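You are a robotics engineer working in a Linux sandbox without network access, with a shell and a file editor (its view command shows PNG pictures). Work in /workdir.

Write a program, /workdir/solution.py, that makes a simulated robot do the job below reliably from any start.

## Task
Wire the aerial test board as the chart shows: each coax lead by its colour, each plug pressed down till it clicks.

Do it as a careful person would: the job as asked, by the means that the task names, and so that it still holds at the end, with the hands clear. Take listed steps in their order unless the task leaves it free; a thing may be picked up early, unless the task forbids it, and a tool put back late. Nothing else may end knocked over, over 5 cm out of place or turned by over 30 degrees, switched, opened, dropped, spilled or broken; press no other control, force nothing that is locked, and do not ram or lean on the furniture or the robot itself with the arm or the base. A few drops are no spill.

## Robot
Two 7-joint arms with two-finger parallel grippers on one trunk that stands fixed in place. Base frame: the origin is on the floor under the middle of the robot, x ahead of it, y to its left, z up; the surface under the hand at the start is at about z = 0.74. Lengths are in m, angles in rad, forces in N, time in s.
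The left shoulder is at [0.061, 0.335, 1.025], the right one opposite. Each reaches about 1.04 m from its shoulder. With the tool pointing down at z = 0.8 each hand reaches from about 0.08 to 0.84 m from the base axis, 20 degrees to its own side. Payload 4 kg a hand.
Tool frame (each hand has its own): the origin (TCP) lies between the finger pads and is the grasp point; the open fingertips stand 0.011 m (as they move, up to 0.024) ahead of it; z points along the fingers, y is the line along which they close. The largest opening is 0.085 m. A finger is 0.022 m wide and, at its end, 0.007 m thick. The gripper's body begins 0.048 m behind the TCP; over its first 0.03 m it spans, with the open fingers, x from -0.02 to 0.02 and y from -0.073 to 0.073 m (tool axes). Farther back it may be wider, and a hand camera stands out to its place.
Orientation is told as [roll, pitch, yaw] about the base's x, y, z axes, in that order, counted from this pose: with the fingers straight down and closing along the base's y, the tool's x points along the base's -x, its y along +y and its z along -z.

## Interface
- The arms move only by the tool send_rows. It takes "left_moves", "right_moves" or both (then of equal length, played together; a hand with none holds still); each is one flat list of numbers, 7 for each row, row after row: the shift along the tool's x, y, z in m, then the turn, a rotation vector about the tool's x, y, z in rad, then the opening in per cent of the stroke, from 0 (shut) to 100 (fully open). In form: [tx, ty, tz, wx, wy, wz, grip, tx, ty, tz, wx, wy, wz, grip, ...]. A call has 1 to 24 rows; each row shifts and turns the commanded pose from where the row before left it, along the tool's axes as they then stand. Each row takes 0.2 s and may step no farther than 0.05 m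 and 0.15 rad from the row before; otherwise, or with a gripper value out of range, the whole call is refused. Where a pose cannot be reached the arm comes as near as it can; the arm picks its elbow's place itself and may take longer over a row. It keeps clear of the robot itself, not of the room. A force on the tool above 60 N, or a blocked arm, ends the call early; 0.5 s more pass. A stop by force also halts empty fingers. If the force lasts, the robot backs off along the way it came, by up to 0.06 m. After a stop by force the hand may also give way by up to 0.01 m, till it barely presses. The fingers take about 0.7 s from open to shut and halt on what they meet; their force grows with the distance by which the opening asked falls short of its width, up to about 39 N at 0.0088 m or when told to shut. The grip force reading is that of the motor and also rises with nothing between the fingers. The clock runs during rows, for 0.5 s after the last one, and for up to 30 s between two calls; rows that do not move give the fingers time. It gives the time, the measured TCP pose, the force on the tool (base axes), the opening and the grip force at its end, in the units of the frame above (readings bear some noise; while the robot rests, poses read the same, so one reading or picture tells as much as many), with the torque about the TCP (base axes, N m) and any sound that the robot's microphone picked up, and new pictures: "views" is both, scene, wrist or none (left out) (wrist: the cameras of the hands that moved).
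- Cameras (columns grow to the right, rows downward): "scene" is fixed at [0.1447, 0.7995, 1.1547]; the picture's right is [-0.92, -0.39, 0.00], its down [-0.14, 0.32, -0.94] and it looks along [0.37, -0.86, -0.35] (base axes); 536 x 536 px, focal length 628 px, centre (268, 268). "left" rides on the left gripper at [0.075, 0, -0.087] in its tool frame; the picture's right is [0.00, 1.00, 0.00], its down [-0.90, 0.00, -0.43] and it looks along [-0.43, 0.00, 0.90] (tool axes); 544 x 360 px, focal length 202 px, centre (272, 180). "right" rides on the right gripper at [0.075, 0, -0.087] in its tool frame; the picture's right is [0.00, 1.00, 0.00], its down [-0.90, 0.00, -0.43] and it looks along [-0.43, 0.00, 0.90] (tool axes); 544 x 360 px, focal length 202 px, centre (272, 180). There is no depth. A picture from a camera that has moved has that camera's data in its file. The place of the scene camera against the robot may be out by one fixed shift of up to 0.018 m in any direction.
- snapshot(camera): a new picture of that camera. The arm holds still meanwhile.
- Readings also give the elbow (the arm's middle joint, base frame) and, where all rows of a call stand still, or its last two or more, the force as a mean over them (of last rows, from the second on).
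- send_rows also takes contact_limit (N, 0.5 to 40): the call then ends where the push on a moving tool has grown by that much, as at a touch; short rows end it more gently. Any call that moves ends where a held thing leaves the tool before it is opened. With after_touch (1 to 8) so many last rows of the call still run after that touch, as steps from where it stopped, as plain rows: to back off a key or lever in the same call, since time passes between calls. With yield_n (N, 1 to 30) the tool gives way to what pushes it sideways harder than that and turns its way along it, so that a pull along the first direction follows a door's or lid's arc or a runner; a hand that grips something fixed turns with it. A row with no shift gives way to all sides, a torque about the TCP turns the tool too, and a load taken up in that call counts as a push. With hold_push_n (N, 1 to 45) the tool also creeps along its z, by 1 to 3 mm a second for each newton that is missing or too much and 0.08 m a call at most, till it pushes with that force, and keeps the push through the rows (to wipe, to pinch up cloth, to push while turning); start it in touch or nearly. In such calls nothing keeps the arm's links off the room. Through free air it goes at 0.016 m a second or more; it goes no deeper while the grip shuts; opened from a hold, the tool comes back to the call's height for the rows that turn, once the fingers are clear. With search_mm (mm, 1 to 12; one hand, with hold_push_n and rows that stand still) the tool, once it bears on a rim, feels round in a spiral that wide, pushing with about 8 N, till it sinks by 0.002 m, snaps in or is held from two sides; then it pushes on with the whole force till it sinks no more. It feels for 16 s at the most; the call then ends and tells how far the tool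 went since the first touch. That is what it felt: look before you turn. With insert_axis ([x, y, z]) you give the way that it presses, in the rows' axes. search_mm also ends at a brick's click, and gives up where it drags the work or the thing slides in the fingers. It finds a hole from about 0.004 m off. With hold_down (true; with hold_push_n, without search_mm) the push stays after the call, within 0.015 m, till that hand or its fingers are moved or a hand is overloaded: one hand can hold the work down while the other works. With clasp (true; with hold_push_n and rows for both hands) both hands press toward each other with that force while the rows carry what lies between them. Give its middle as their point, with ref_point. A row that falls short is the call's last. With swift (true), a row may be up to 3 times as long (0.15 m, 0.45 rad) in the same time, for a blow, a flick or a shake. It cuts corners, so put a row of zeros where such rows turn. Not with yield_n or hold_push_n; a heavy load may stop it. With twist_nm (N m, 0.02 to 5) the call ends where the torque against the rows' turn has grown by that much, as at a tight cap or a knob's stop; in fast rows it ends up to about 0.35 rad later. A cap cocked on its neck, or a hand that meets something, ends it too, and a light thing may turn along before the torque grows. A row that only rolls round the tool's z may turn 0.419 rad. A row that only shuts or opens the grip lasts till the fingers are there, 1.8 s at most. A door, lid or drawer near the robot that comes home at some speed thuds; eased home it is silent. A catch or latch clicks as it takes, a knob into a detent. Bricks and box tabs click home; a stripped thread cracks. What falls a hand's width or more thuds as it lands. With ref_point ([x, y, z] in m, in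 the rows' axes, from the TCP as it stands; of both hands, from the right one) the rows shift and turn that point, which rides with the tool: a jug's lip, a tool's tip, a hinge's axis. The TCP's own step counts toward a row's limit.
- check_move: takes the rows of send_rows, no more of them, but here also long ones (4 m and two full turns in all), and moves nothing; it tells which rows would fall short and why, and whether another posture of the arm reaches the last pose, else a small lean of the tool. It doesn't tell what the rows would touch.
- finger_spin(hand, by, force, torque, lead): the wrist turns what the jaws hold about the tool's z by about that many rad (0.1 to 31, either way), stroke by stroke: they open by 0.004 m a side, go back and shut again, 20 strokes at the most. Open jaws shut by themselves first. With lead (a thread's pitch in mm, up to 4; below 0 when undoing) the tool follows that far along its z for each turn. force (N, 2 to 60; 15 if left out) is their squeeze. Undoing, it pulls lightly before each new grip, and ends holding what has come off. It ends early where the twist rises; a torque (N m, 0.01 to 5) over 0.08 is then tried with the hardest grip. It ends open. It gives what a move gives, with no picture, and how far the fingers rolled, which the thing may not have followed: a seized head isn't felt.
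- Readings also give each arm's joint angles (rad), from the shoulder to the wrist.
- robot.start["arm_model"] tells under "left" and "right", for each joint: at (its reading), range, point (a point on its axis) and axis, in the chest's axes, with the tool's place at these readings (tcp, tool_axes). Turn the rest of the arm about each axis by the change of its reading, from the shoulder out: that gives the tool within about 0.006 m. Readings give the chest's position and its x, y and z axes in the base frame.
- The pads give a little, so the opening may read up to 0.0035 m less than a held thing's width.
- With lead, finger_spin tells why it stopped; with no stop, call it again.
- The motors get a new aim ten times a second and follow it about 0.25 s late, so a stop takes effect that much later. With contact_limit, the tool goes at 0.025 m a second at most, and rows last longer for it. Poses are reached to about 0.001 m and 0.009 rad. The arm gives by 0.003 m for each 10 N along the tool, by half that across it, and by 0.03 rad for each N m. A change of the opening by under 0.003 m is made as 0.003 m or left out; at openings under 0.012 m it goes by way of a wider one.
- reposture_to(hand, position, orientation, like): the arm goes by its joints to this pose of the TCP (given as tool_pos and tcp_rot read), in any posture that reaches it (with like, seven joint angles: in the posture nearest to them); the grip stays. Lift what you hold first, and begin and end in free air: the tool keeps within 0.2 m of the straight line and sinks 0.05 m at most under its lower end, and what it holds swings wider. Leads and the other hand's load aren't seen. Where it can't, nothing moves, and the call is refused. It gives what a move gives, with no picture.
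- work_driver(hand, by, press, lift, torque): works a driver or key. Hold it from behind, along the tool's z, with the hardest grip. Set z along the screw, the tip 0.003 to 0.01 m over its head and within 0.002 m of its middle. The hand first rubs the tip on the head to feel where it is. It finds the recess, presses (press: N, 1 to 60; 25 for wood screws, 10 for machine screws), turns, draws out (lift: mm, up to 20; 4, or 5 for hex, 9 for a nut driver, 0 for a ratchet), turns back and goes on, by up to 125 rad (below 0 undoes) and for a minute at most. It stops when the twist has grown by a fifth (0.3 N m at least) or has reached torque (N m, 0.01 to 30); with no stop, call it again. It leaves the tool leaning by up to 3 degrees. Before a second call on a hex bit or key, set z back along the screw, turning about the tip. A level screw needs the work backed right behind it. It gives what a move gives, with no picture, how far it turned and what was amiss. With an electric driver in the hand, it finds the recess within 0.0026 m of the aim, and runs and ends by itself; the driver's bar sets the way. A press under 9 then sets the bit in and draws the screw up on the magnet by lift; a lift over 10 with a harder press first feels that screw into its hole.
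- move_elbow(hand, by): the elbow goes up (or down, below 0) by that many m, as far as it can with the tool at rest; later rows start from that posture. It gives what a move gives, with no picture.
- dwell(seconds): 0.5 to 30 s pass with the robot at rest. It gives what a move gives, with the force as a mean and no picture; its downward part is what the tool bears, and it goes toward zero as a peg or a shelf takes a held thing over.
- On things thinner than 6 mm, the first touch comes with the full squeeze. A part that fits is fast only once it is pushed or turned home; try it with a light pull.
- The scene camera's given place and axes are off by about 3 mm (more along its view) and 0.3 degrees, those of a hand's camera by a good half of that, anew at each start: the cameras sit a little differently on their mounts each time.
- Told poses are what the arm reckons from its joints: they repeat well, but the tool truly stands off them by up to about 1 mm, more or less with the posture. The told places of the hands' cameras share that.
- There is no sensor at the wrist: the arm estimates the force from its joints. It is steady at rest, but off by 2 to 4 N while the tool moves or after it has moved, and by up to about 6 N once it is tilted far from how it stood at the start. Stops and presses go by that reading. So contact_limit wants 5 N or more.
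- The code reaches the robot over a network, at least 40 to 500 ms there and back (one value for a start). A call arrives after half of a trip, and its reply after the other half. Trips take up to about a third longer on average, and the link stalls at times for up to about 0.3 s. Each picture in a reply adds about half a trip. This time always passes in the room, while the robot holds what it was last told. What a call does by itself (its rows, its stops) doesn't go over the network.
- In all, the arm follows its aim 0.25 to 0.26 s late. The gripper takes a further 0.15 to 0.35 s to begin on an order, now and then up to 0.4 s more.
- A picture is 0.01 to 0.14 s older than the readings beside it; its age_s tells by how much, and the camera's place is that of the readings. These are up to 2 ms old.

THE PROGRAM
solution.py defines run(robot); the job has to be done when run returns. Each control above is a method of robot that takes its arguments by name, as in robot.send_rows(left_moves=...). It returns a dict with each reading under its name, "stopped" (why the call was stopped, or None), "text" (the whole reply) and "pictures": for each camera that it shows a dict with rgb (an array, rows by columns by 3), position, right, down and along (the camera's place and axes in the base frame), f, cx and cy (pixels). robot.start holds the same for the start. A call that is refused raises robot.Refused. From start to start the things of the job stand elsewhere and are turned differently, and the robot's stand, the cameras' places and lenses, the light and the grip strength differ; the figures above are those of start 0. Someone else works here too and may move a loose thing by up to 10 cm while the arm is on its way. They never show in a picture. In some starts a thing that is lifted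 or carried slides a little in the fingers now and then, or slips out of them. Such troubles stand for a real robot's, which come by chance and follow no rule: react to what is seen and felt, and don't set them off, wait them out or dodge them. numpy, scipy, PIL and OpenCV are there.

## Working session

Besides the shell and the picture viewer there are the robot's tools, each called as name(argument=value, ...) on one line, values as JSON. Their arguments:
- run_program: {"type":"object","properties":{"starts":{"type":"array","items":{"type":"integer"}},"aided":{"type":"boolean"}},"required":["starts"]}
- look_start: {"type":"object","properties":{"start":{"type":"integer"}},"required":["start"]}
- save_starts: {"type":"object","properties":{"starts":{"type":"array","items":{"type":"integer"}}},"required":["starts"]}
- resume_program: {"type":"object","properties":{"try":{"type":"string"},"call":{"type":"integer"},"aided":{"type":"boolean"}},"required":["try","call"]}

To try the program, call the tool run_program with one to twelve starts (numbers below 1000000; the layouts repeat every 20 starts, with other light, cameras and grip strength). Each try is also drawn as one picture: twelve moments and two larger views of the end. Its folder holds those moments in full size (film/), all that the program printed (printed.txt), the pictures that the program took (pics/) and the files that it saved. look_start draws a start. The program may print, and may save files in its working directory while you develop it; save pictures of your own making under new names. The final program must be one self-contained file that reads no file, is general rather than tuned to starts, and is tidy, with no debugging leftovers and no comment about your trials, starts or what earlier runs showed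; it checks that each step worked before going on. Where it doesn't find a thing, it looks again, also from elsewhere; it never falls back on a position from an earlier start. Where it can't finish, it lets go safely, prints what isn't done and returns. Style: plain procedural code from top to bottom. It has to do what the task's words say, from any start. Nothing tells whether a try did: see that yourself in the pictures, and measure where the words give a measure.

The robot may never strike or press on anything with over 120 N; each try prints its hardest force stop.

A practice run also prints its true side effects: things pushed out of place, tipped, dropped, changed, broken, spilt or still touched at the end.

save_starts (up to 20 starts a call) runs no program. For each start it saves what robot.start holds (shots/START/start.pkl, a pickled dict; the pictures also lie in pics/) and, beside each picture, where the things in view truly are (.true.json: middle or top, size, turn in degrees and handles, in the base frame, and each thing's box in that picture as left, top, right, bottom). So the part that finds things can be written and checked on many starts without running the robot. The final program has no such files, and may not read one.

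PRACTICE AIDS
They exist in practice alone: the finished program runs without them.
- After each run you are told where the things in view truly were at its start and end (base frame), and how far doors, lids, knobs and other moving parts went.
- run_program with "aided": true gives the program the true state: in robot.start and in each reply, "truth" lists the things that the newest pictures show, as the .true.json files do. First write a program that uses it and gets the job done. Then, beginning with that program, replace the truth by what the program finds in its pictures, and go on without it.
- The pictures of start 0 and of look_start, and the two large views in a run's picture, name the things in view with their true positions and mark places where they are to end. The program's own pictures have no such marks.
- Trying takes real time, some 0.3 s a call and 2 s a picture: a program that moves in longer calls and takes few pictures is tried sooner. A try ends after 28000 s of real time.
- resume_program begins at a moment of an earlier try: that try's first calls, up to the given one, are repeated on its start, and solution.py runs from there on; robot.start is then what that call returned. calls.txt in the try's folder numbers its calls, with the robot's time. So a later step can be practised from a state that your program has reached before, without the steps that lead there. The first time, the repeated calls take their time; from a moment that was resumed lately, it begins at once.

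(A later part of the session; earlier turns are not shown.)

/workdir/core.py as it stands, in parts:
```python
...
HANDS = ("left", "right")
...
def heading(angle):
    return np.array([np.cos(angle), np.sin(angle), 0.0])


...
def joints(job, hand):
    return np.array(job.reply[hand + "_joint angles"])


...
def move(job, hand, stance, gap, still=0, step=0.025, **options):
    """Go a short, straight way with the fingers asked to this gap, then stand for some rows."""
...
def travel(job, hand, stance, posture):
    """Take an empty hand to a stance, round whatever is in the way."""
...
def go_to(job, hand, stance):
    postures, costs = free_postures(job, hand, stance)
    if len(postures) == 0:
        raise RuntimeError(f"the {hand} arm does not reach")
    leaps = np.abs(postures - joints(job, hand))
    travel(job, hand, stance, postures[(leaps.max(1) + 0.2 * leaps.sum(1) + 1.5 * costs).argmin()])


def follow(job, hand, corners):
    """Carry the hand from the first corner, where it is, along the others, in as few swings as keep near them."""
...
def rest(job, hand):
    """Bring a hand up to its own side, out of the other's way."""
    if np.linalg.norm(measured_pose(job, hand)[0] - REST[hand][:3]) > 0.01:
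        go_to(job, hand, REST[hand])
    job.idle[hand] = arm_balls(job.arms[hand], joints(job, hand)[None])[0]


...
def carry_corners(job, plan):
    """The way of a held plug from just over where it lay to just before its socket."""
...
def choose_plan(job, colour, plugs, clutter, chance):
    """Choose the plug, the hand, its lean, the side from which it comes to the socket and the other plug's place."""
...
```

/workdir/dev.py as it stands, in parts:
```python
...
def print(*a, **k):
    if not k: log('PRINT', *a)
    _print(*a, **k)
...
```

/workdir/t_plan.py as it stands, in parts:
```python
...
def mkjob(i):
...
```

```bash
cd /workdir; ls runs; ls runs/011*; ls runs/011*/film; cut -c1-200 runs/011*/log.txt | sed 's/joints allow a turn.*//' | grep -v "INHAND\|snap scene" | head -150
```

```text
002_start0
003_start0
004_start0
005_start0
006_start0
007_start0
008_start0
009_start0
010_start0
011_start0
calls.txt
film
film.png
log.txt
pics
printed.txt
solution.py
00_0s.png
01_27s.png
02_67s.png
03_79s.png
04_112s.png
05_137s.png
06_185s.png
07_228s.png
08_238s.png
09_248s.png
10_274s.png
11_294s.png
[   3.6 #1]    repo r [0.3999, -0.2522, 1.1504] [-18.  -7.   2.] F [1.6, 1.5, -1.4] gap 0.0852  
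[   6.6 #2]    repo r [0.2804, -0.36, 1.1701] [-0.  0.  0.] F [0.9, 1.4, 0.3] gap 0.0852  
[   9.5 #3]    repo l [0.5676, -0.0862, 0.9125] [ 0.  0. -1.] F [-0.5, -0.6, -1.7] gap 0.0852  
[   9.5 #4]    snap left pic 1 []
[  12.8 #5]    repo l [0.5523, -0.0526, 0.9128] [ 0. -0. 48.] F [-0.2, -0.1, -1.7] gap 0.0852  
[  12.8 #6]    snap left pic 2 []
[  16.1 #7]    repo l [0.5148, -0.0967, 0.8842] [ 5.  4. -8.] F [-2.1, -0.6, 0.0] gap 0.0852  
[  18.9 #8]    repo l [0.5519, -0.1198, 0.9128] [  0.   0. -49.] F [-1.1, -0.3, -2.6] gap 0.0852  
[  18.9 #9]    snap left pic 3 []
[  18.9 #9] fit_board [ 0.4705 -0.0853 -0.0001] {'left': 34, 'right': 10}
[  23.7 #10]    repo l [0.4596, 0.0811, 1.1901] [ 34.  -6. -38.] F [-2.1, -0.6, 0.0] gap 0.0852  
[  27.1 #11]    repo l [0.2802, 0.4, 1.1699] [-0.  0.  0.] F [0.4, -0.4, -2.5] gap 0.0852  
[  29.5 #12]    repo r [0.4376, -0.2053, 1.1263] [-10.  -8.   2.] F [1.2, -0.4, 0.7] gap 0.0852  
[  32.0 #13]    repo r [0.568, -0.0859, 0.9132] [ 0. -0. -1.] F [-0.1, -0.2, 1.5] gap 0.0852  
[  32.0 #14]    snap right pic 4 []
[  35.0 #15]    repo r [0.5205, -0.0642, 0.8737] [-2.  9. 29.] F [-0.3, 1.2, 0.5] gap 0.0852  
[  37.5 #16]    repo r [0.5529, -0.0524, 0.9125] [ 0.  0. 48.] F [-0.3, 0.7, -0.8] gap 0.0852  
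[  37.5 #17]    snap right pic 5 []
[  40.5 #18]    repo r [0.527, -0.0739, 0.8825] [-4.  5.  5.] F [0.4, 2.6, 0.8] gap 0.0852  
[  43.1 #19]    repo r [0.552, -0.1193, 0.9134] [  0.   0. -49.] F [0.0, 0.4, -0.5] gap 0.0852  
[  43.1 #20]    snap right pic 6 []
[  43.1 #20] fit_board [ 0.4706 -0.0854  0.0007] {'left': 34, 'right': 33}
[  43.1 #20] BOARD [ 0.4706 -0.0854  0.0007] {'left': array([-0.0001, -0.0016,  0.0016, -0.0009, -0.0003, -0.0017]), 'right': array([ 0.0013, -0.0015, -0.0001, -0.0004,  0.0002, -0.0012])}
[  47.6 #21]    repo r [0.6148, -0.085, 1.014] [  0. -41.   0.] F [-0.2, 1.2, -0.6] gap 0.0852  
[  47.6 #22]    snap right pic 7 []
[  47.6 #22] match_chart (array([ 0.6846, -0.0733,  0.0007]), np.float64(0.9690877756650598)) [{'name': 'wiring chart', 'centre': [0.78, -0.071, 0.873], 'size': [0.42, 0.193, 0.265], 'yaw': -91.0, 'ti
[  47.6 #22] === SEAT purple real 26
[  51.4 #23]    repo r [0.4189, -0.2032, 0.9232] [ 0. -0. -0.] F [1.0, -0.1, 0.7] gap 0.0852  
[  51.4 #24]    snap right pic 8 []
[  54.4 #25]    repo r [0.4185, -0.313, 0.9233] [0. 0. 0.] F [1.1, 1.3, -0.1] gap 0.0852  
[  54.4 #26]    snap right pic 9 []
[  54.4 #26] FOUND purple [ 0.3733 -0.2846  0.7475] yaw -157 dip -0 score 0.87 ERR [1.3 0.4 0.5] dyaw -2 truedip 0
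[  54.4 #26] FOUND purple [ 0.3546 -0.2451  0.7475] yaw -156 dip -0 score 0.87 ERR [ 0.6 -0.1  0.5] dyaw -1 truedip 0
[  54.4 #26] PLAN right splitter OUT 2 cost 1.6 lean 38 gyaw 24 yaw -45 gap 0.032 land [ 0.5957 -0.4514  0.74  ] plug [ 0.3546 -0.2451  0.7475]
[  59.6 #27]    repo r [0.3648, -0.2405, 0.8366] [-0. 38. 24.] F [0.1, 1.9, 1.2] gap 0.0852  
[  59.6 #28]    snap right pic 10 []
[  62.4 #29]    send r [0.3652, -0.2401, 0.7856] [ 0. 44. 25.] F [-0.5, 2.9, 0.9] gap 0.0321  right 
[  64.0 #30]    send r [0.3651, -0.2401, 0.7651] [ 0. 44. 25.] F [-0.4, 3.1, 0.9] gap 0.0321  right 
[  66.6 #31]    send r [0.3649, -0.2401, 0.7651] [ 0. 44. 25.] F [-0.2, 3.1, 0.9] gap 0.0147  right 
[  68.2 #32]    send r [0.3652, -0.2397, 0.8056] [ 0. 44. 25.] F [-1.3, 3.8, -1.3] gap 0.0147  right 
[  68.2 #32] PICKED [ 0.3535 -0.2453  0.7473] yaw -155 dip -6 score 0.86 ERR [-0.5 -0.3  0.3] dyaw -0 truedip 0
[  68.2 #33]    snap right pic 11 []
[  68.2 #33] OTHER [ 0.371 -0.285  0.748] rel [-0.0137 -0.0436 -0.0576] yaw -155.0 dip 0
[  70.9 #34]    repo r [0.3591, -0.2431, 0.9719] [ 0. 20. 25.] F [-0.3, 1.2, -2.2] gap 0.0147  
[  70.9 #35] OTHER [ 0.421 -0.312  0.752] rel [ 0.0275 -0.0885 -0.2199] yaw -138.0 dip 18
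[  73.6 #36]    repo r [0.3534, -0.2453, 1.1101] [ 0.  0. 25.] F [0.2, 0.8, -2.2] gap 0.0147  
[  73.6 #37] OTHER [ 0.415 -0.255  0.857] rel [ 0.052  -0.0344 -0.2531] yaw -119.0 dip 72
[  76.4 #38]    repo r [0.482, -0.3502, 1.1101] [  0.  -0. -22.] F [0.2, 0.7, -0.4] gap 0.0147  
[  76.4 #39] OTHER [ 0.522 -0.412  0.857] rel [ 0.0601 -0.0426 -0.2531] yaw -166.0 dip 69
[  78.5 #40]    repo r [0.5461, -0.4021, 1.0828] [ -0.   0. -45.] F [-0.7, 0.7, 0.3] gap 0.0147  
[  78.5 #41] OTHER [ 0.542 -0.45   0.829] rel [ 0.0308 -0.0369 -0.2538] yaw -189.0 dip 74
[  81.1 #42]    repo r [0.5211, -0.3586, 1.0016] [  0. -10. -45.] F [0.9, 0.5, 0.9] gap 0.0147  
[  81.1 #43] OTHER [ 0.538 -0.445  0.763] rel [ 0.0732 -0.0489 -0.2386] yaw -194.0 dip 65
[  85.4 #44]    repo r [0.4593, -0.2512, 0.932] [ -0. -36. -45.] F [1.4, 1.1, -0.1] gap 0.0147  
[  85.4 #45] OTHER [ 0.529 -0.431  0.759] rel [ 0.1763 -0.0781 -0.173 ] yaw -220.0 dip 33
[  88.4 #46]    repo r [0.4219, -0.1858, 0.8699] [ -0. -52. -45.] F [1.1, 0.6, -0.4] gap 0.0147  
[  88.4 #47] OTHER [ 0.512 -0.398  0.753] rel [ 0.2135 -0.0871 -0.1169] yaw -233.0 dip 14
[  90.0 #48]    repo r [0.4215, -0.186, 0.8502] [ -0. -52. -45.] F [1.2, 1.7, -0.2] gap 0.0147  
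[  90.0 #49] OTHER [ 0.512 -0.398  0.753] rel [ 0.2136 -0.0866 -0.0972] yaw -233.0 dip 14
[  90.0 #50]    snap right pic 20 []
[  90.0 #50] OTHER [ 0.512 -0.398  0.753] rel [ 0.2136 -0.0866 -0.0972] yaw -233.0 dip 14
[  92.5 #51]    send r [0.4576, -0.2214, 0.8344] [ -0. -52. -45.] F [-0.5, 2.3, 0.9] gap 0.0147  right 
[  94.1 #52]    send r [0.4574, -0.2217, 0.8191] [ -0. -52. -45.] F [1.1, 2.0, 0.0] gap 0.0147  right 
[ 102.9 #53]    send r [0.4557, -0.2194, 0.8034] [  0. -60. -48.] F [1.6, 1.0, -1.5] gap 0.0147  right 
[ 104.3 #54]    send r [0.4554, -0.2191, 0.8229] [  0. -60. -48.] F [1.5, 2.9, -0.9] gap 0.0147  right 
[ 105.6 #55]    send r [0.4572, -0.2213, 0.8355] [  0. -52. -45.] F [1.3, 1.5, -1.2] gap 0.0147  right 
[ 107.0 #56]    send r [0.4569, -0.2211, 0.8186] [  0. -52. -45.] F [1.6, 1.8, 1.4] gap 0.0147  right 
[ 112.2 #57]    send r [0.4565, -0.221, 0.7972] [  0. -61. -46.] F [1.0, 2.3, 1.6] gap 0.0147  right 
[ 112.2 #57] PRESSED True off [-0.6  0.3 -7.8]
[ 114.4 #58]    send r [0.4565, -0.221, 0.7972] [  0. -61. -47.] F [1.2, 2.5, 1.2] gap 0.0297  right 
[ 116.0 #59]    send r [0.4295, -0.1924, 0.8182] [  0. -61. -47.] F [2.1, 0.9, -1.3] gap 0.0297  right 
[ 117.6 #60]    send r [0.4055, -0.1673, 0.8983] [  0. -61. -46.] F [1.2, 1.2, -1.7] gap 0.0297  right 
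[ 119.8 #61]    send r [0.4055, -0.167, 0.8973] [  0. -61. -46.] F [1.9, 2.0, -0.7] gap 0.0852  right 
[ 119.8 #62] AFTER [(array([ 0.47 , -0.235,  0.794]), -220.0, 89), (array([ 0.508, -0.404,  0.757]), -243.0, 26)]
[ 119.8 #62] === SEAT purple real 90
[ 123.9 #63]    repo r [0.4656, -0.1921, 0.8621] [-31. -31. -23.] F [0.4, 2.7, -0.2] gap 0.0852  
[ 127.4 #64]    repo r [0.5567, -0.2549, 0.872] [-22.  -3. -16.] F [-0.8, 2.7, 0.7] gap 0.0852  
[ 130.9 #65]    repo r [0.6508, -0.3961, 0.9229] [ 0. -0.  0.] F [0.2, 1.1, 0.3] gap 0.0852  
[ 130.9 #66]    snap right pic 22 []
[ 133.0 #67]    repo r [0.6507, -0.5068, 0.9228] [ 0. -0.  0.] F [0.4, 1.4, 0.6] gap 0.0852  
[ 133.0 #68]    snap right pic 23 []
[ 133.0 #68] FOUND none purple [(array([ 0.47 , -0.235,  0.794]), -220.0, 89), (array([ 0.508, -0.404,  0.757]), -243.0, 26)]
[ 137.2 #69]    repo r [0.5598, -0.344, 0.9233] [-0. -0. -0.] F [1.4, 0.5, 0.4] gap 0.0852  
[ 137.2 #70]    snap right pic 24 []
[ 139.4 #71]    repo r [0.5599, -0.4545, 0.9232] [ 0.  0. -0.] F [0.5, 1.4, 0.5] gap 0.0852  
[ 139.4 #72]    snap right pic 25 []
[ 139.4 #72] FOUND purple [ 0.5083 -0.4046  0.7539] yaw -68 dip 25 score 0.88 ERR [ 0.3 -0.6 -3.1] dyaw 175 truedip 26
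[ 139.4 #72] FOUND purple [ 0.4685 -0.2185  0.7733] yaw 97 dip 29 score 0.68 ERR [ -1.5  16.5 -20.7] dyaw -43 truedip 89
[ 139.4 #72] PLAN right meter B cost 1.6 lean 45 gyaw 112 yaw 120 gap 0.032 land None plug [ 0.5083 -0.4046  0.7539]
[ 145.1 #73]    repo r [0.7432, -0.4401, 0.8569] [-44.  -2.  59.] F [0.9, 1.1, -0.6] gap 0.0852  
[ 148.8 #74]    repo r [0.5062, -0.3994, 0.8465] [  0.  19. 113.] F [1.7, 1.6, -0.6] gap 0.0852  
[ 148.8 #75]    snap right pic 26 []
[ 151.5 #76]    send r [0.5067, -0.4011, 0.7954] [  0.  17. 112.] F [-0.6, 0.5, -0.1] gap 0.0315  right 
[ 153.1 #77]    send r [0.506, -0.4012, 0.7749] [  0.  17. 112.] F [0.7, 1.2, 1.7] gap 0.0315  right 
[ 155.8 #78]    send r [0.5067, -0.4007, 0.7752] [  0.  17. 112.] F [0.6, 0.5, 1.2] gap 0.0147  right 
[ 157.4 #79]    send r [0.5063, -0.4006, 0.8162] [  0.  17. 112.] F [1.7, 1.9, -1.5] gap 0.0147  right 
[ 157.4 #79] PICKED [ 0.5082 -0.4047  0.7526] yaw -68 dip 28 score 0.88 ERR [ 0.2 -0.7 -4.4] dyaw 175 truedip 26
[ 157.4 #80]    snap right pic 27 []
[ 157.4 #80] OTHER [ 0.47  -0.235  0.794] rel [ 0.1671 -0.0286 -0.0222] yaw -220.0 dip 89
[ 160.8 #81]    repo r [0.5889, -0.2887, 0.8785] [ -0.  -7. 117.] F [-1.0, -0.7, -1.1] gap 0.0147  
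[ 160.8 #82] OTHER [ 0.47  -0.235  0.794] rel [ 0.1014  0.0821 -0.0845] yaw -220.0 dip 89
[ 164.2 #83]    repo r [0.6345, -0.2024, 0.8706] [  0. -45. 120.] F [-0.3, 1.5, -1.6] gap 0.0147  
[ 164.2 #84] OTHER [ 0.47  -0.235  0.794] rel [ 0.0541  0.1587 -0.0766] yaw -220.0 dip 89
[ 164.2 #85]    snap right pic 30 []
[ 164.2 #85] OTHER [ 0.47  -0.235  0.794] rel [ 0.0541  0.1587 -0.0766] yaw -220.0 dip 89
[ 166.7 #86]    send r [0.6099, -0.159, 0.8562] [  0. -45. 120.] F [-0.7, 0.5, -0.1] gap 0.0147  right 
[ 168.2 #87]    send r [0.6099, -0.1587, 0.839] [  0. -45. 120.] F [0.2, 0.2, 1.0] gap 0.0147  right 
[ 177.1 #88]    send r [0.6082, -0.1568, 0.8234] [  0. -48. 121.] F [-1.2, -0.3, 1.6] gap 0.0147  right 
[ 177.1 #88] PRESSED True off [-1.6  1.9 -2.7]
[ 179.3 #89]    send r [0.6082, -0.1567, 0.8234] [  0. -48. 121.] F [-1.1, 0.2, 1.1] gap 0.0303  right 
[ 180.7 #90]    send r [0.6254, -0.1855, 0.8528] [  0. -48. 121.] F [-0.9, 1.4, 0.6] gap 0.0303  right 
[ 182.3 #91]    send r [0.6406, -0.211, 0.9408] [  0. -48. 121.] F [0.0, 1.9, -0.3] gap 0.0303  right 
[ 184.5 #92]    send r [0.6405, -0.2106, 0.9405] [  0. -48. 121.] F [-0.3, 0.9, -0.6] gap 0.0852  right 
[ 184.5 #93] AFTER [(array([ 0.47 , -0.235,  0.794]), -220.0, 89), (array([ 0.6  , -0.143,  0.812]), -227.0, 90)]
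[ 184.5 #93] === SEAT blue real 143
[ 188.1 #94]    repo r [0.5353, -0.4116, 1.0283] [11.  7. 56.] F [0.6, 0.9, -0.1] gap 0.0852  
[ 190.8 #95]    repo r [0.4755, -0.4251, 0.9231] [-0.  0. -0.] F [1.7, 0.7, 0.8] gap 0.0852  
[ 190.8 #96]    snap right pic 32 []
[ 193.1 #97]    repo r [0.4754, -0.5358, 0.9227] [-0.  0.  0.] F [0.2, 2.1, -0.3] gap 0.0852  
[ 193.1 #98]    snap right pic 33 []
[ 193.1 #98] FOUND blue [ 0.4253 -0.4904  0.7475] yaw -169 dip -0 score 0.89 ERR [ 0.3 -0.4 -0.5] dyaw -0 truedip 0
[ 193.1 #98] FOUND blue [ 0.418  -0.4431  0.7475] yaw -165 dip -0 score 0.88 ERR [-0.  -0.1 -0.5] dyaw -0 truedip 0
[ 193.1 #98] PLAN right splitter OUT 1 cost 2.5 lean 45 gyaw 11 yaw -45 gap 0.032 land [ 0.3934 -0.4267  0.74  ] plug [ 0.4253 -0.4904  0.7475]
[ 199.8 #99]    repo r [0.5761, -0.1397, 1.4437] [  5. -71.  47.] F [-0.4, 0.9, -0.3] gap 0.0852  
[ 203.4 #100]    repo r [0.0969, -0.2344, 1.7899] [-120.  -47. -129.] F [-0.7, 5.0, -0.3] gap 0.0852  
[ 206.9 #101]    repo r [0.1615, -0.4471, 1.9348] [-154.  -23.  -16.] F [-1.2, 8.6, -1.5] gap 0.0852  
[ 210.0 #102]    repo r [0.4548, -0.2487, 1.9107] [-143.  -16.   92.] F [0.2, 3.9, 0.3] gap 0.0852  
[ 213.3 #103]    repo r [0.7825, -0.4844, 1.28] [-59. -21.  37.] F [1.0, 1.9, 0.8] gap 0.0852  
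[ 216.8 #104]    repo r [0.4394, -0.4881, 0.8357] [-0. 45. 10.] F [-0.8, 2.5, 0.9] gap 0.0852  
[ 216.8 #105]    snap right pic 34 []
[ 219.6 #106]    send r [0.4383, -0.4883, 0.7863] [-0. 45. 10.] F [-0.3, 1.7, 1.0] gap 0.0321  right 
[ 221.2 #107]    send r [0.4379, -0.4888, 0.7661] [-0. 45. 10.] F [-0.7, 2.6, 0.6] gap 0.0321  right 
[ 223.8 #108]    send r [0.4382, -0.4885, 0.7661] [-0. 45. 10.] F [-0.7, 2.5, 0.4] gap 0.0147  right 
[ 225.5 #109]    send r [0.4382, -0.4888, 0.8061] [ 0. 45. 10.] F [-0.8, 2.2, -1.2] gap 0.0147  right 
[ 225.5 #109] PICKED [ 0.4244 -0.4909  0.7475] yaw -170 dip -0 score 0.88 ERR [-0.6 -0.9 -0.5] dyaw -1 truedip 0
[ 225.5 #110]    snap right pic 35 []
[ 225.5 #110] OTHER [ 0.417 -0.441  0.748] rel [-0.0122  0.0508 -0.0581] yaw -169.0 dip 0
[ 227.4 #111]    repo r [0.4372, -0.489, 0.8342] [ 0. 41. 11.] F [-1.3, 1.9, -1.8] gap 0.0147  
[ 227.4 #112] OTHER [ 0.415 -0.439  0.748] rel [-0.0125  0.0533 -0.0862] yaw -174.0 dip 0
[ 229.1 #113]    repo r [0.4357, -0.4888, 0.8606] [ 0. 37. 11.] F [-0.4, 3.9, -0.3] gap 0.0147  
[ 229.1 #114] OTHER [ 0.415 -0.438  0.748] rel [-0.011   0.0537 -0.1126] yaw -177.0 dip 0
[ 230.9 #115]    repo r [0.4343, -0.4889, 0.8887] [ 0. 33. 11.] F [0.8, 1.8, 0.1] gap 0.0147  
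[ 230.9 #116] OTHER [ 0.412 -0.437  0.751] rel [-0.0124  0.0551 -0.1377] yaw -196.0 dip 18
[ 232.6 #117]    repo r [0.4328, -0.4891, 0.9172] [ 0. 29. 11.] F [0.1, 1.6, 0.2] gap 0.0147  
[ 232.6 #118] OTHER [ 0.453 -0.434  0.756] rel [ 0.03    0.0504 -0.1612] yaw -220.0 dip 30
[ 234.2 #119]    repo r [0.4315, -0.4896, 0.9438] [ 0. 24. 11.] F [-0.3, 0.7, -2.1] gap 0.0147  
[ 234.2 #120] OTHER [ 0.45  -0.433  0.758] rel [ 0.0285  0.0523 -0.1858] yaw -228.0 dip 40
[ 235.9 #121]    repo r [0.4302, -0.4899, 0.9717] [-0. 20. 10.] F [0.8, 0.9, -1.5] gap 0.0147  
[ 235.9 #122] OTHER [ 0.448 -0.432  0.76 ] rel [ 0.028   0.0537 -0.2117] yaw -236.0 dip 48
[ 237.6 #123]    repo r [0.4296, -0.4901, 0.9991] [-0. 16. 10.] F [0.4, 1.4, -1.0] gap 0.0147  
```

View /workdir/start0/pics/000_scene.png

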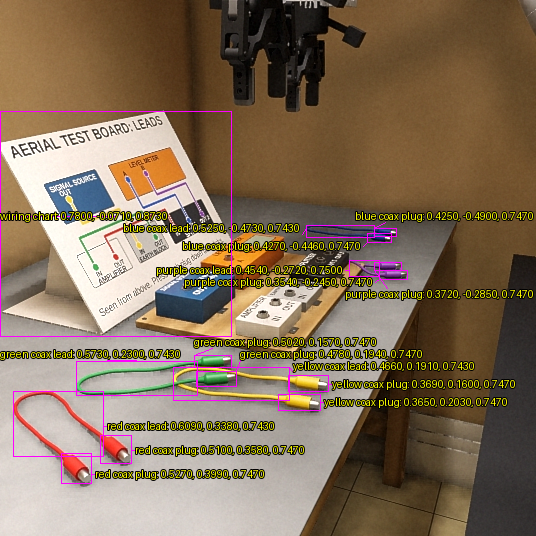

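```bash
cd /workdir; cat t_plan.py; cat off.py; cat vw.py; cat t_p3.py
```

```text
from core import *
import core,pickle,time,json,sys
np.set_printoptions(precision=3,suppress=True,linewidth=170)
W={'red': ['amplifier OUT', 'splitter IN'], 'yellow': ['earth block IN', 'source OUT'], 'green': ['amplifier IN', 'earth block OUT'], 'blue': ['splitter OUT 1','meter A'], 'purple': ['splitter OUT 2','meter B']}
class Fake:
    class Refused(Exception): pass
    def __init__(s,st): s.start=st; s.r=dict(st); s.t=0; s.n=0
    def reposture_to(s,hand,position,orientation,like):
        s.t+=1+np.abs(np.array(like)-s.r[hand+'_joint angles']).max()/0.33; s.n+=1
        s.r=dict(s.r); s.r[hand+'_joint angles']=like; s.r[hand+'_tool_pos']=position; s.r[hand+'_tcp_rot']=orientation; return s.r
    def send_rows(s,**k):
        h=list(k)[0][:-6];p,R=np.array(s.r[h+'_tool_pos']),tool_axes(*s.r[h+'_tcp_rot'])
        for r in np.reshape(k[h+'_moves'],(-1,7)): p=p+R@r[:3];R=R@Rotation.from_rotvec(r[3:6]).as_matrix();s.t+=.2
        Q=arm_postures(arm_model(s.start,h),(p,R));q=Q[np.linalg.norm(Q-s.r[h+'_joint angles'],axis=1).argmin()]
        s.r=dict(s.r); s.r[h+'_joint angles']=q; s.r[h+'_tool_pos']=p; s.r[h+'_tcp_rot']=tool_angles(R); return s.r
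def mkjob(i):
    st=pickle.load(open(f'shots/{i}/start.pkl','rb'));robot=Fake(st)
    job = SimpleNamespace(robot=robot, reply=robot.start, clicks=0, pops=0, seated=set(), wiring=W, hints={}, views=[],arms={hand: arm_model(robot.start, hand) for hand in HANDS})
    job.aims = {hand: measured_pose(job, hand) for hand in HANDS}
    job.idle = {hand: arm_balls(job.arms[hand], joints(job, hand)[None])[0] for hand in HANDS}
    V=[develop(st['pictures'][h]) for h in HANDS];job.board=fit_board(match_board(V)[0],list(zip(HANDS,V)))[0]
    th=[t for c in('left','right','scene') for t in json.load(open(f'shots/{i}/pics/000_{c}.true.json'))['things']]
    ch=[t for t in th if 'chart' in t['name']]
    job.chart=job.board+[0.22,0,0]
    if ch: y=np.radians(ch[0]['yaw']+90);job.chart=np.r_[(ch[0]['centre']-0.096*heading(y))[:2],y]
    P={c:{tuple(t['centre']):t for t in th if t['name']==c+' coax plug'} for c in W}
    P={c:[SimpleNamespace(middle=np.array(t['centre'])+[0,0,0.0005],axis=plug_axis(np.radians(t['yaw']-90),np.radians(90-t['tilt'])),score=0.9) for t in P[c].values()] for c in W}
    return job,P
if __name__=='__main__':
  for i in map(int,sys.argv[1:]):
    job,P=mkjob(i);print('\n',i,job.board[:2],end='')
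    for h in HANDS: rest(job,h)
    for c in lead_order(job):
        pl=P[c]
        for k in range(2):
            t=time.time();t0=job.robot.t;n0=job.robot.n
            try:
                if not pl: raise RuntimeError('unseen')
                plan=choose_plan(job,c,pl,{o:np.zeros((0,3)) for o in W},lambda:0);t1=time.time()-t
                take_turn(job,plan.hand);travel(job,plan.hand,plan.hover,plan.posture);ta=job.robot.t-t0
                cs=carry_corners(job,plan);follow(job,plan.hand,cs);move(job,plan.hand,over_socket(job,plan.socket,plan.lean,plan.yaw,-.01),0);let_go(job,plan.hand,.03)
                L=None if plan.landing is None else from_base(job.board,plan.landing)[:2]
                print(' '+c[0]+plan.hand[0].upper()+'%.1f/%.0f/%.0f>%.0f'%(plan.cost,*np.degrees([plan.lean,plan.hover[4],plan.yaw]))+('' if L is None else '@%.2f'%L[0]),end='')
                if k==0:
                    d=unit((plan.landing-socket_top(job,plan.socket))*[1,1,0]);pl=[SimpleNamespace(middle=plan.landing-0.035*d+0.0075*UP,axis=d,score=.9)]
            except RuntimeError as e: print(' '+c[0]+'FAIL:'+str(e)[:24],end='');pl=[]
            job.seated.add(W[c][k])
    print(' T%.0f'%job.robot.t,end='')
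from core import *
import core,json,pickle,time,sys,glob
np.set_printoptions(precision=4,suppress=True,linewidth=170)
W={'red': ['amplifier OUT', 'splitter IN'], 'yellow': ['earth block IN', 'source OUT'], 'green': ['amplifier IN', 'earth block OUT'], 'blue': ['splitter OUT 1','meter A'], 'purple': ['splitter OUT 2','meter B']}
def pic(f):
    j=json.load(open(f[:-4]+'.json'));return j,cv2.imread(f)[...,::-1]
def view(f,mounts=None):
    j,rgb=pic(f);v=develop({**j,'rgb':rgb})
    return remounted(v,mounts[f[:-4].split('_')[-1]]) if mounts else v
def fmt(p): return f'{p.middle} yaw {np.degrees(np.arctan2(p.axis[1], p.axis[0])):.0f} dip {-np.degrees(np.arcsin(p.axis[2])):.0f} score {p.score:.2f}'
import sys,pickle,cv2,numpy as np
# usage: vw.py scale cols file[:x0,y0,x1,y1] ...
sc=float(sys.argv[1]); cols=int(sys.argv[2]); ims=[]
for a in sys.argv[3:]:
    f,*c=a.split(':')
    im=pickle.load(open(f,'rb'))['pic']['rgb'][...,::-1] if f.endswith('pkl') else cv2.imread(f)
    if c:
        x0,y0,x1,y1=map(int,c[0].split(',')); im=im[y0:y1,x0:x1]
    im=cv2.resize(im,None,fx=sc,fy=sc,interpolation=cv2.INTER_CUBIC if sc>1 else cv2.INTER_AREA)
    cv2.putText(im,f.split('/')[-1][:-4],(3,14),0,0.5,(0,255,255),1)
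    ims.append(im)
H=max(i.shape[0] for i in ims);W=max(i.shape[1] for i in ims)
ims=[np.pad(i,((0,H-i.shape[0]),(0,W-i.shape[1]),(0,0))) for i in ims]
while len(ims)%cols: ims.append(ims[0]*0)
cv2.imwrite('/workdir/v/v.png',np.vstack([np.hstack(ims[i:i+cols]) for i in range(0,len(ims),cols)]))
from t_plan import *
job,P=mkjob(0)
for h in HANDS: rest(job,h)
job.seated={'splitter OUT 2','meter B'}
go_to(job,'right',np.array([.475,-.536,.923,0,0]));print(joints(job,'right'))
np.set_printoptions(precision=2)
pl=[SimpleNamespace(middle=np.array([.4253,-.4904,.7475]),axis=heading(np.radians(-169)),score=.9)]
plan=choose_plan(job,'blue',pl,{o:np.zeros((0,3)) for o in W},lambda:0)
g=grasp_stance(plan.plug,plan.lean);cs=carry_corners(job,plan);R=route([plan.hover,g]+cs,0.04)
Q=route_postures(job,'right',R,False)
for s,q in zip(R,Q):
    F,c=free_postures(job,'right',s);print(s,q,len(F),[(int(((F[:,1]>0)==a).__and__((F[:,5]>0)==b).sum())) for a in (1,0) for b in (1,0)])
```

```bash
cd /workdir; cat > t_p4.py <<'E'
from t_plan import *
job,P=mkjob(0)
print(job.arms['right'].limits.T)
for h in HANDS: rest(job,h)
job.seated={'splitter OUT 2','meter B'}
go_to(job,'right',np.array([.475,-.536,.923,0,0]));print(joints(job,'right'))
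np.set_printoptions(precision=2)
pl=[SimpleNamespace(middle=np.array([.4253,-.4904,.7475]),axis=heading(np.radians(-169)),score=.9)]
plan=choose_plan(job,'blue',pl,{o:np.zeros((0,3)) for o in W},lambda:0)
travel(job,'right',plan.hover,plan.posture)
cs=carry_corners(job,plan);move(job,'right',cs[0],0)
f=job.robot.reposture_to
def g(**k): print(np.array(k['position']),np.array(k['like']));return f(**k)
job.robot.reposture_to=g
follow(job,'right',cs)
E
python3 t_p4.py; sed -n '/#123/,$p' runs/011*/log.txt | cut -c1-170 | sed 's/joints allow a turn.*//' | grep -v "snap" | awk 'NR%2==0 || /FOUND|PLAN|AFTER|PRESS/' | head -50; grep INHAND runs/011*/log.txt | head -20; head -c 600 runs/011*/calls.txt
```

```text
[[-3.054 -2.199 -3.054  0.035 -3.054 -2.042 -3.054]
 [ 3.054  2.199  3.054  2.531  3.054  2.042  3.054]]
[ 0.077  0.616  0.859  1.639  2.635 -1.124  0.916]
[ 0.43 -0.49  1.03] [ 2.17 -0.56  2.06  1.47 -2.63 -1.62  0.07]
[ 0.41 -0.47  1.11] [ 1.8  -0.47  1.63  1.47 -2.68 -1.63 -0.07]
[ 0.34 -0.38  1.08] [ 1.51 -0.38  1.21  1.79 -2.78 -1.5  -1.14]
[ 0.35 -0.35  1.02] [ 1.63 -0.34  1.29  2.   -2.72 -1.24 -1.28]
[ 0.38 -0.26  0.96] [ 1.52  0.18  1.08  2.15 -2.84 -0.8  -1.44]
[ 0.42 -0.14  0.85] [ 1.25  0.7   0.31  2.01 -2.33 -0.83 -2.45]
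[ 237.6 #124] OTHER [ 0.466 -0.433  0.763] rel [ 0.0462  0.0495 -0.2361] yaw -267.0 dip 59
[ 239.3 #125]    repo r [0.4283, -0.4901, 1.0269] [ 0. 12. 11.] F [-0.3, 0.1, -1.7] gap 0.0147  
[ 239.3 #126] INHAND off [-0.9  1.3 -0.3] dip 32 want 33
[ 241.2 #128] OTHER [ 0.508 -0.456  0.771] rel [ 0.0864  0.0186 -0.2839] yaw 44.0 dip 84
[ 243.5 #129]    repo r [0.4124, -0.4746, 1.1101] [-0.  0.  3.] F [1.6, -0.2, -1.0] gap 0.0147  
[ 243.5 #130] INHAND off [-0.7  0.5  0.2] dip 44 want 45
[ 248.1 #132] OTHER [ 0.412 -0.421  0.8  ] rel [ 0.0793  0.0175 -0.2837] yaw -13.0 dip 85
[ 250.6 #133]    repo r [0.3595, -0.3299, 1.0029] [  0.  -9. -45.] F [0.4, 0.1, 0.4] gap 0.0147  
[ 250.6 #134] INHAND off [ 0.4  0.3 -0.3] dip 53 want 54
[ 253.6 #136] OTHER [ 0.478 -0.287  0.764] rel [ 0.0982  0.025  -0.1838] yaw 47.0 dip 78
[ 257.2 #137]    repo r [0.4227, -0.1405, 0.8531] [ -0. -45. -45.] F [1.6, 1.0, 2.1] gap 0.0147  
[ 257.2 #138] INHAND off [ 0.5 -0.1 -0.5] dip 89 want 90
[ 257.2 #139] INHAND off [ 0.5 -0.1 -0.5] dip 89 want 90
[ 261.2 #141]    send r [0.4579, -0.1763, 0.8221] [ -0. -45. -45.] F [2.2, 2.2, 1.5] gap 0.0147  right 
[ 266.6 #142] PRESSED True off [-0.8  0.9 -6.2]
[ 270.1 #144]    send r [0.4318, -0.1488, 0.8281] [  0. -54. -46.] F [1.8, 0.9, -1.2] gap 0.0303  right 
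[ 274.1 #146]    send r [0.4092, -0.1263, 0.9109] [ -0. -54. -46.] F [1.3, 3.1, -1.1] gap 0.0852  right 
[ 274.1 #147] AFTER [(array([ 0.492, -0.279,  0.755]), -223.0, 29), (array([ 0.47 , -0.189,  0.794]), -223.0, 90)]
[ 274.1 #147] === SEAT blue real 217
[ 282.3 #149]    repo r [0.4485, -0.3715, 0.9227] [0. 0. 0.] F [1.6, 0.7, -0.2] gap 0.0852  
[ 285.0 #152] FOUND blue [ 0.4905 -0.2805  0.7547] yaw -127 dip 19 score 0.82 ERR [-1.5 -1.5 -0.3] dyaw 96 truedip 29
[ 285.0 #152] FOUND blue [ 0.4704 -0.1865  0.7933] yaw -117 dip 57 score 0.75 ERR [ 0.4  2.5 -0.7] dyaw 106 truedip 90
[ 290.2 #153]    repo r [0.5458, -0.2251, 1.0229] [0. 0. 0.] F [0.3, -0.5, 0.5] gap 0.0852  
[ 293.9 #156]    repo r [0.5457, -0.3356, 0.9225] [0. 0. 0.] F [0.7, 0.0, 0.8] gap 0.0852  
[ 293.9 #157] FOUND blue [ 0.4705 -0.1882  0.7915] yaw 79 dip 80 score 0.73 ERR [ 0.5  0.8 -2.5] dyaw -58 truedip 90
[ 293.9 #157] FOUND blue [ 0.4914 -0.2797  0.7539] yaw -127 dip 32 score 0.66 ERR [-0.6 -0.7 -1.1] dyaw 96 truedip 29
  File "solution.py", line 1158, in run
         ~~~~^^^^^^^^^^^^^^^
    wire_lead(job, colour)
  File "solution.py", line 1165, in wire_lead
                       ~~~~~~~~~~~~~^^^^^^^^^^^^^^^^^^^^^^^^
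    r = f(*a, **k)
    plan = choose_plan(job, colour, plugs, clutter, chance)
    r = f(*a, **k)
    raise RuntimeError("no hand can bring the plug to its socket")

[  68.2 #33] INHAND off [-0.1 -0.2 -0.6] dip 0 want -6
[  70.9 #35] INHAND off [-0.  -0.1  0.2] dip 24 want 18
[  73.6 #37] INHAND off [ 0.2  0.1 -0.8] dip 44 want 38
[  76.4 #39] INHAND off [ 0.2  0.3 -0.8] dip 44 want 38
[  78.5 #41] INHAND off [ 0.5  0.  -1.1] dip 44 want 38
[  81.1 #43] INHAND off [ 0.2  0.3 -1.4] dip 54 want 48
[  85.4 #45] INHAND off [-0.1  0.  -0.8] dip 80 want 74
[  88.4 #47] INHAND off [-0.4 -0.1 -1.2] dip 85 want 90
[  90.0 #49] INHAND off [-0.3  0.3 -0.9] dip 85 want 90
[  90.0 #50] INHAND off [-1.1  0.3 -1.5] dip 85 want 90
[ 157.4 #80] INHAND off [ 0.6  0.6 -3.5] dip 26 want 28
[ 160.8 #82] INHAND off [ 0.4 -0.4 -3.9] dip 50 want 52
[ 164.2 #84] INHAND off [ 0.3 -0.3 -3.8] dip 88 want 90
[ 164.2 #85] INHAND off [ 0.3 -0.3 -3.8] dip 88 want 90
[ 225.5 #110] INHAND off [-1.2  1.1 -0.1] dip -1 want -0
[ 227.4 #112] INHAND off [-1.   1.3  0.4] dip 4 want 4
[ 229.1 #114] INHAND off [-0.3  0.8 -0.8] dip 7 want 8
[ 230.9 #116] INHAND off [-1.   0.6  0.4] dip 12 want 12
[ 232.6 #118] INHAND off [-0.8  0.6  0.3] dip 16 want 16
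[ 234.2 #120] INHAND off [-1.   0.6 -0.8] dip 20 want 21
1 3.6 s reposture_to
2 6.6 s reposture_to
3 9.5 s reposture_to
4 9.8 s snapshot
5 12.8 s reposture_to
6 13.1 s snapshot
7 16.1 s reposture_to
8 18.9 s reposture_to
9 19.3 s snapshot
10 23.7 s reposture_to
11 27.1 s reposture_to
12 29.5 s reposture_to
13 32.0 s reposture_to
14 32.3 s snapshot
15 35.0 s reposture_to
16 37.5 s reposture_to
17 37.8 s snapshot
18 40.5 s reposture_to
19 43.1 s reposture_to
20 43.5 s snapshot
21 47.6 s reposture_to
22 47.9 s snapshot
23 51.4 s reposture_to
24 51.7 s snapshot
25 54.4 s reposture_to
26 54.7 s snapshot
27 59.6 s reposture_to
28 59.9 s snapshot
29 62.4 s
```

```bash
cd /workdir; ls runs/011*/pics | grep png | tr '\n' ' ' | head -c 1200; echo; python3 vw.py 3 2 $(ls runs/011*/pics/*.png | grep right | sed -n '8p;9p;15p;16p' | sed 's/$/:172,130,372,330/')
```

```text
000_left.png 000_right.png 000_scene.png 005_left.png 008_left.png 012_left.png 018_right.png 023_right.png 027_right.png 029_right.png 032_right.png 034_right.png 037_right.png 043_right.png 045_scene.png 047_scene.png 049_scene.png 051_scene.png 053_scene.png 055_scene.png 057_scene.png 059_scene.png 060_right.png 075_scene.png 080_right.png 082_right.png 085_right.png 087_right.png 091_right.png 097_right.png 099_scene.png 101_scene.png 102_right.png 111_scene.png 114_right.png 116_right.png 125_right.png 131_right.png 133_scene.png 135_scene.png 137_scene.png 139_scene.png 141_scene.png 143_scene.png 145_scene.png 147_scene.png 149_scene.png 151_scene.png 153_scene.png 155_scene.png 157_scene.png 159_scene.png 160_right.png 169_scene.png 172_right.png 174_right.png 177_right.png 180_right.png 
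```

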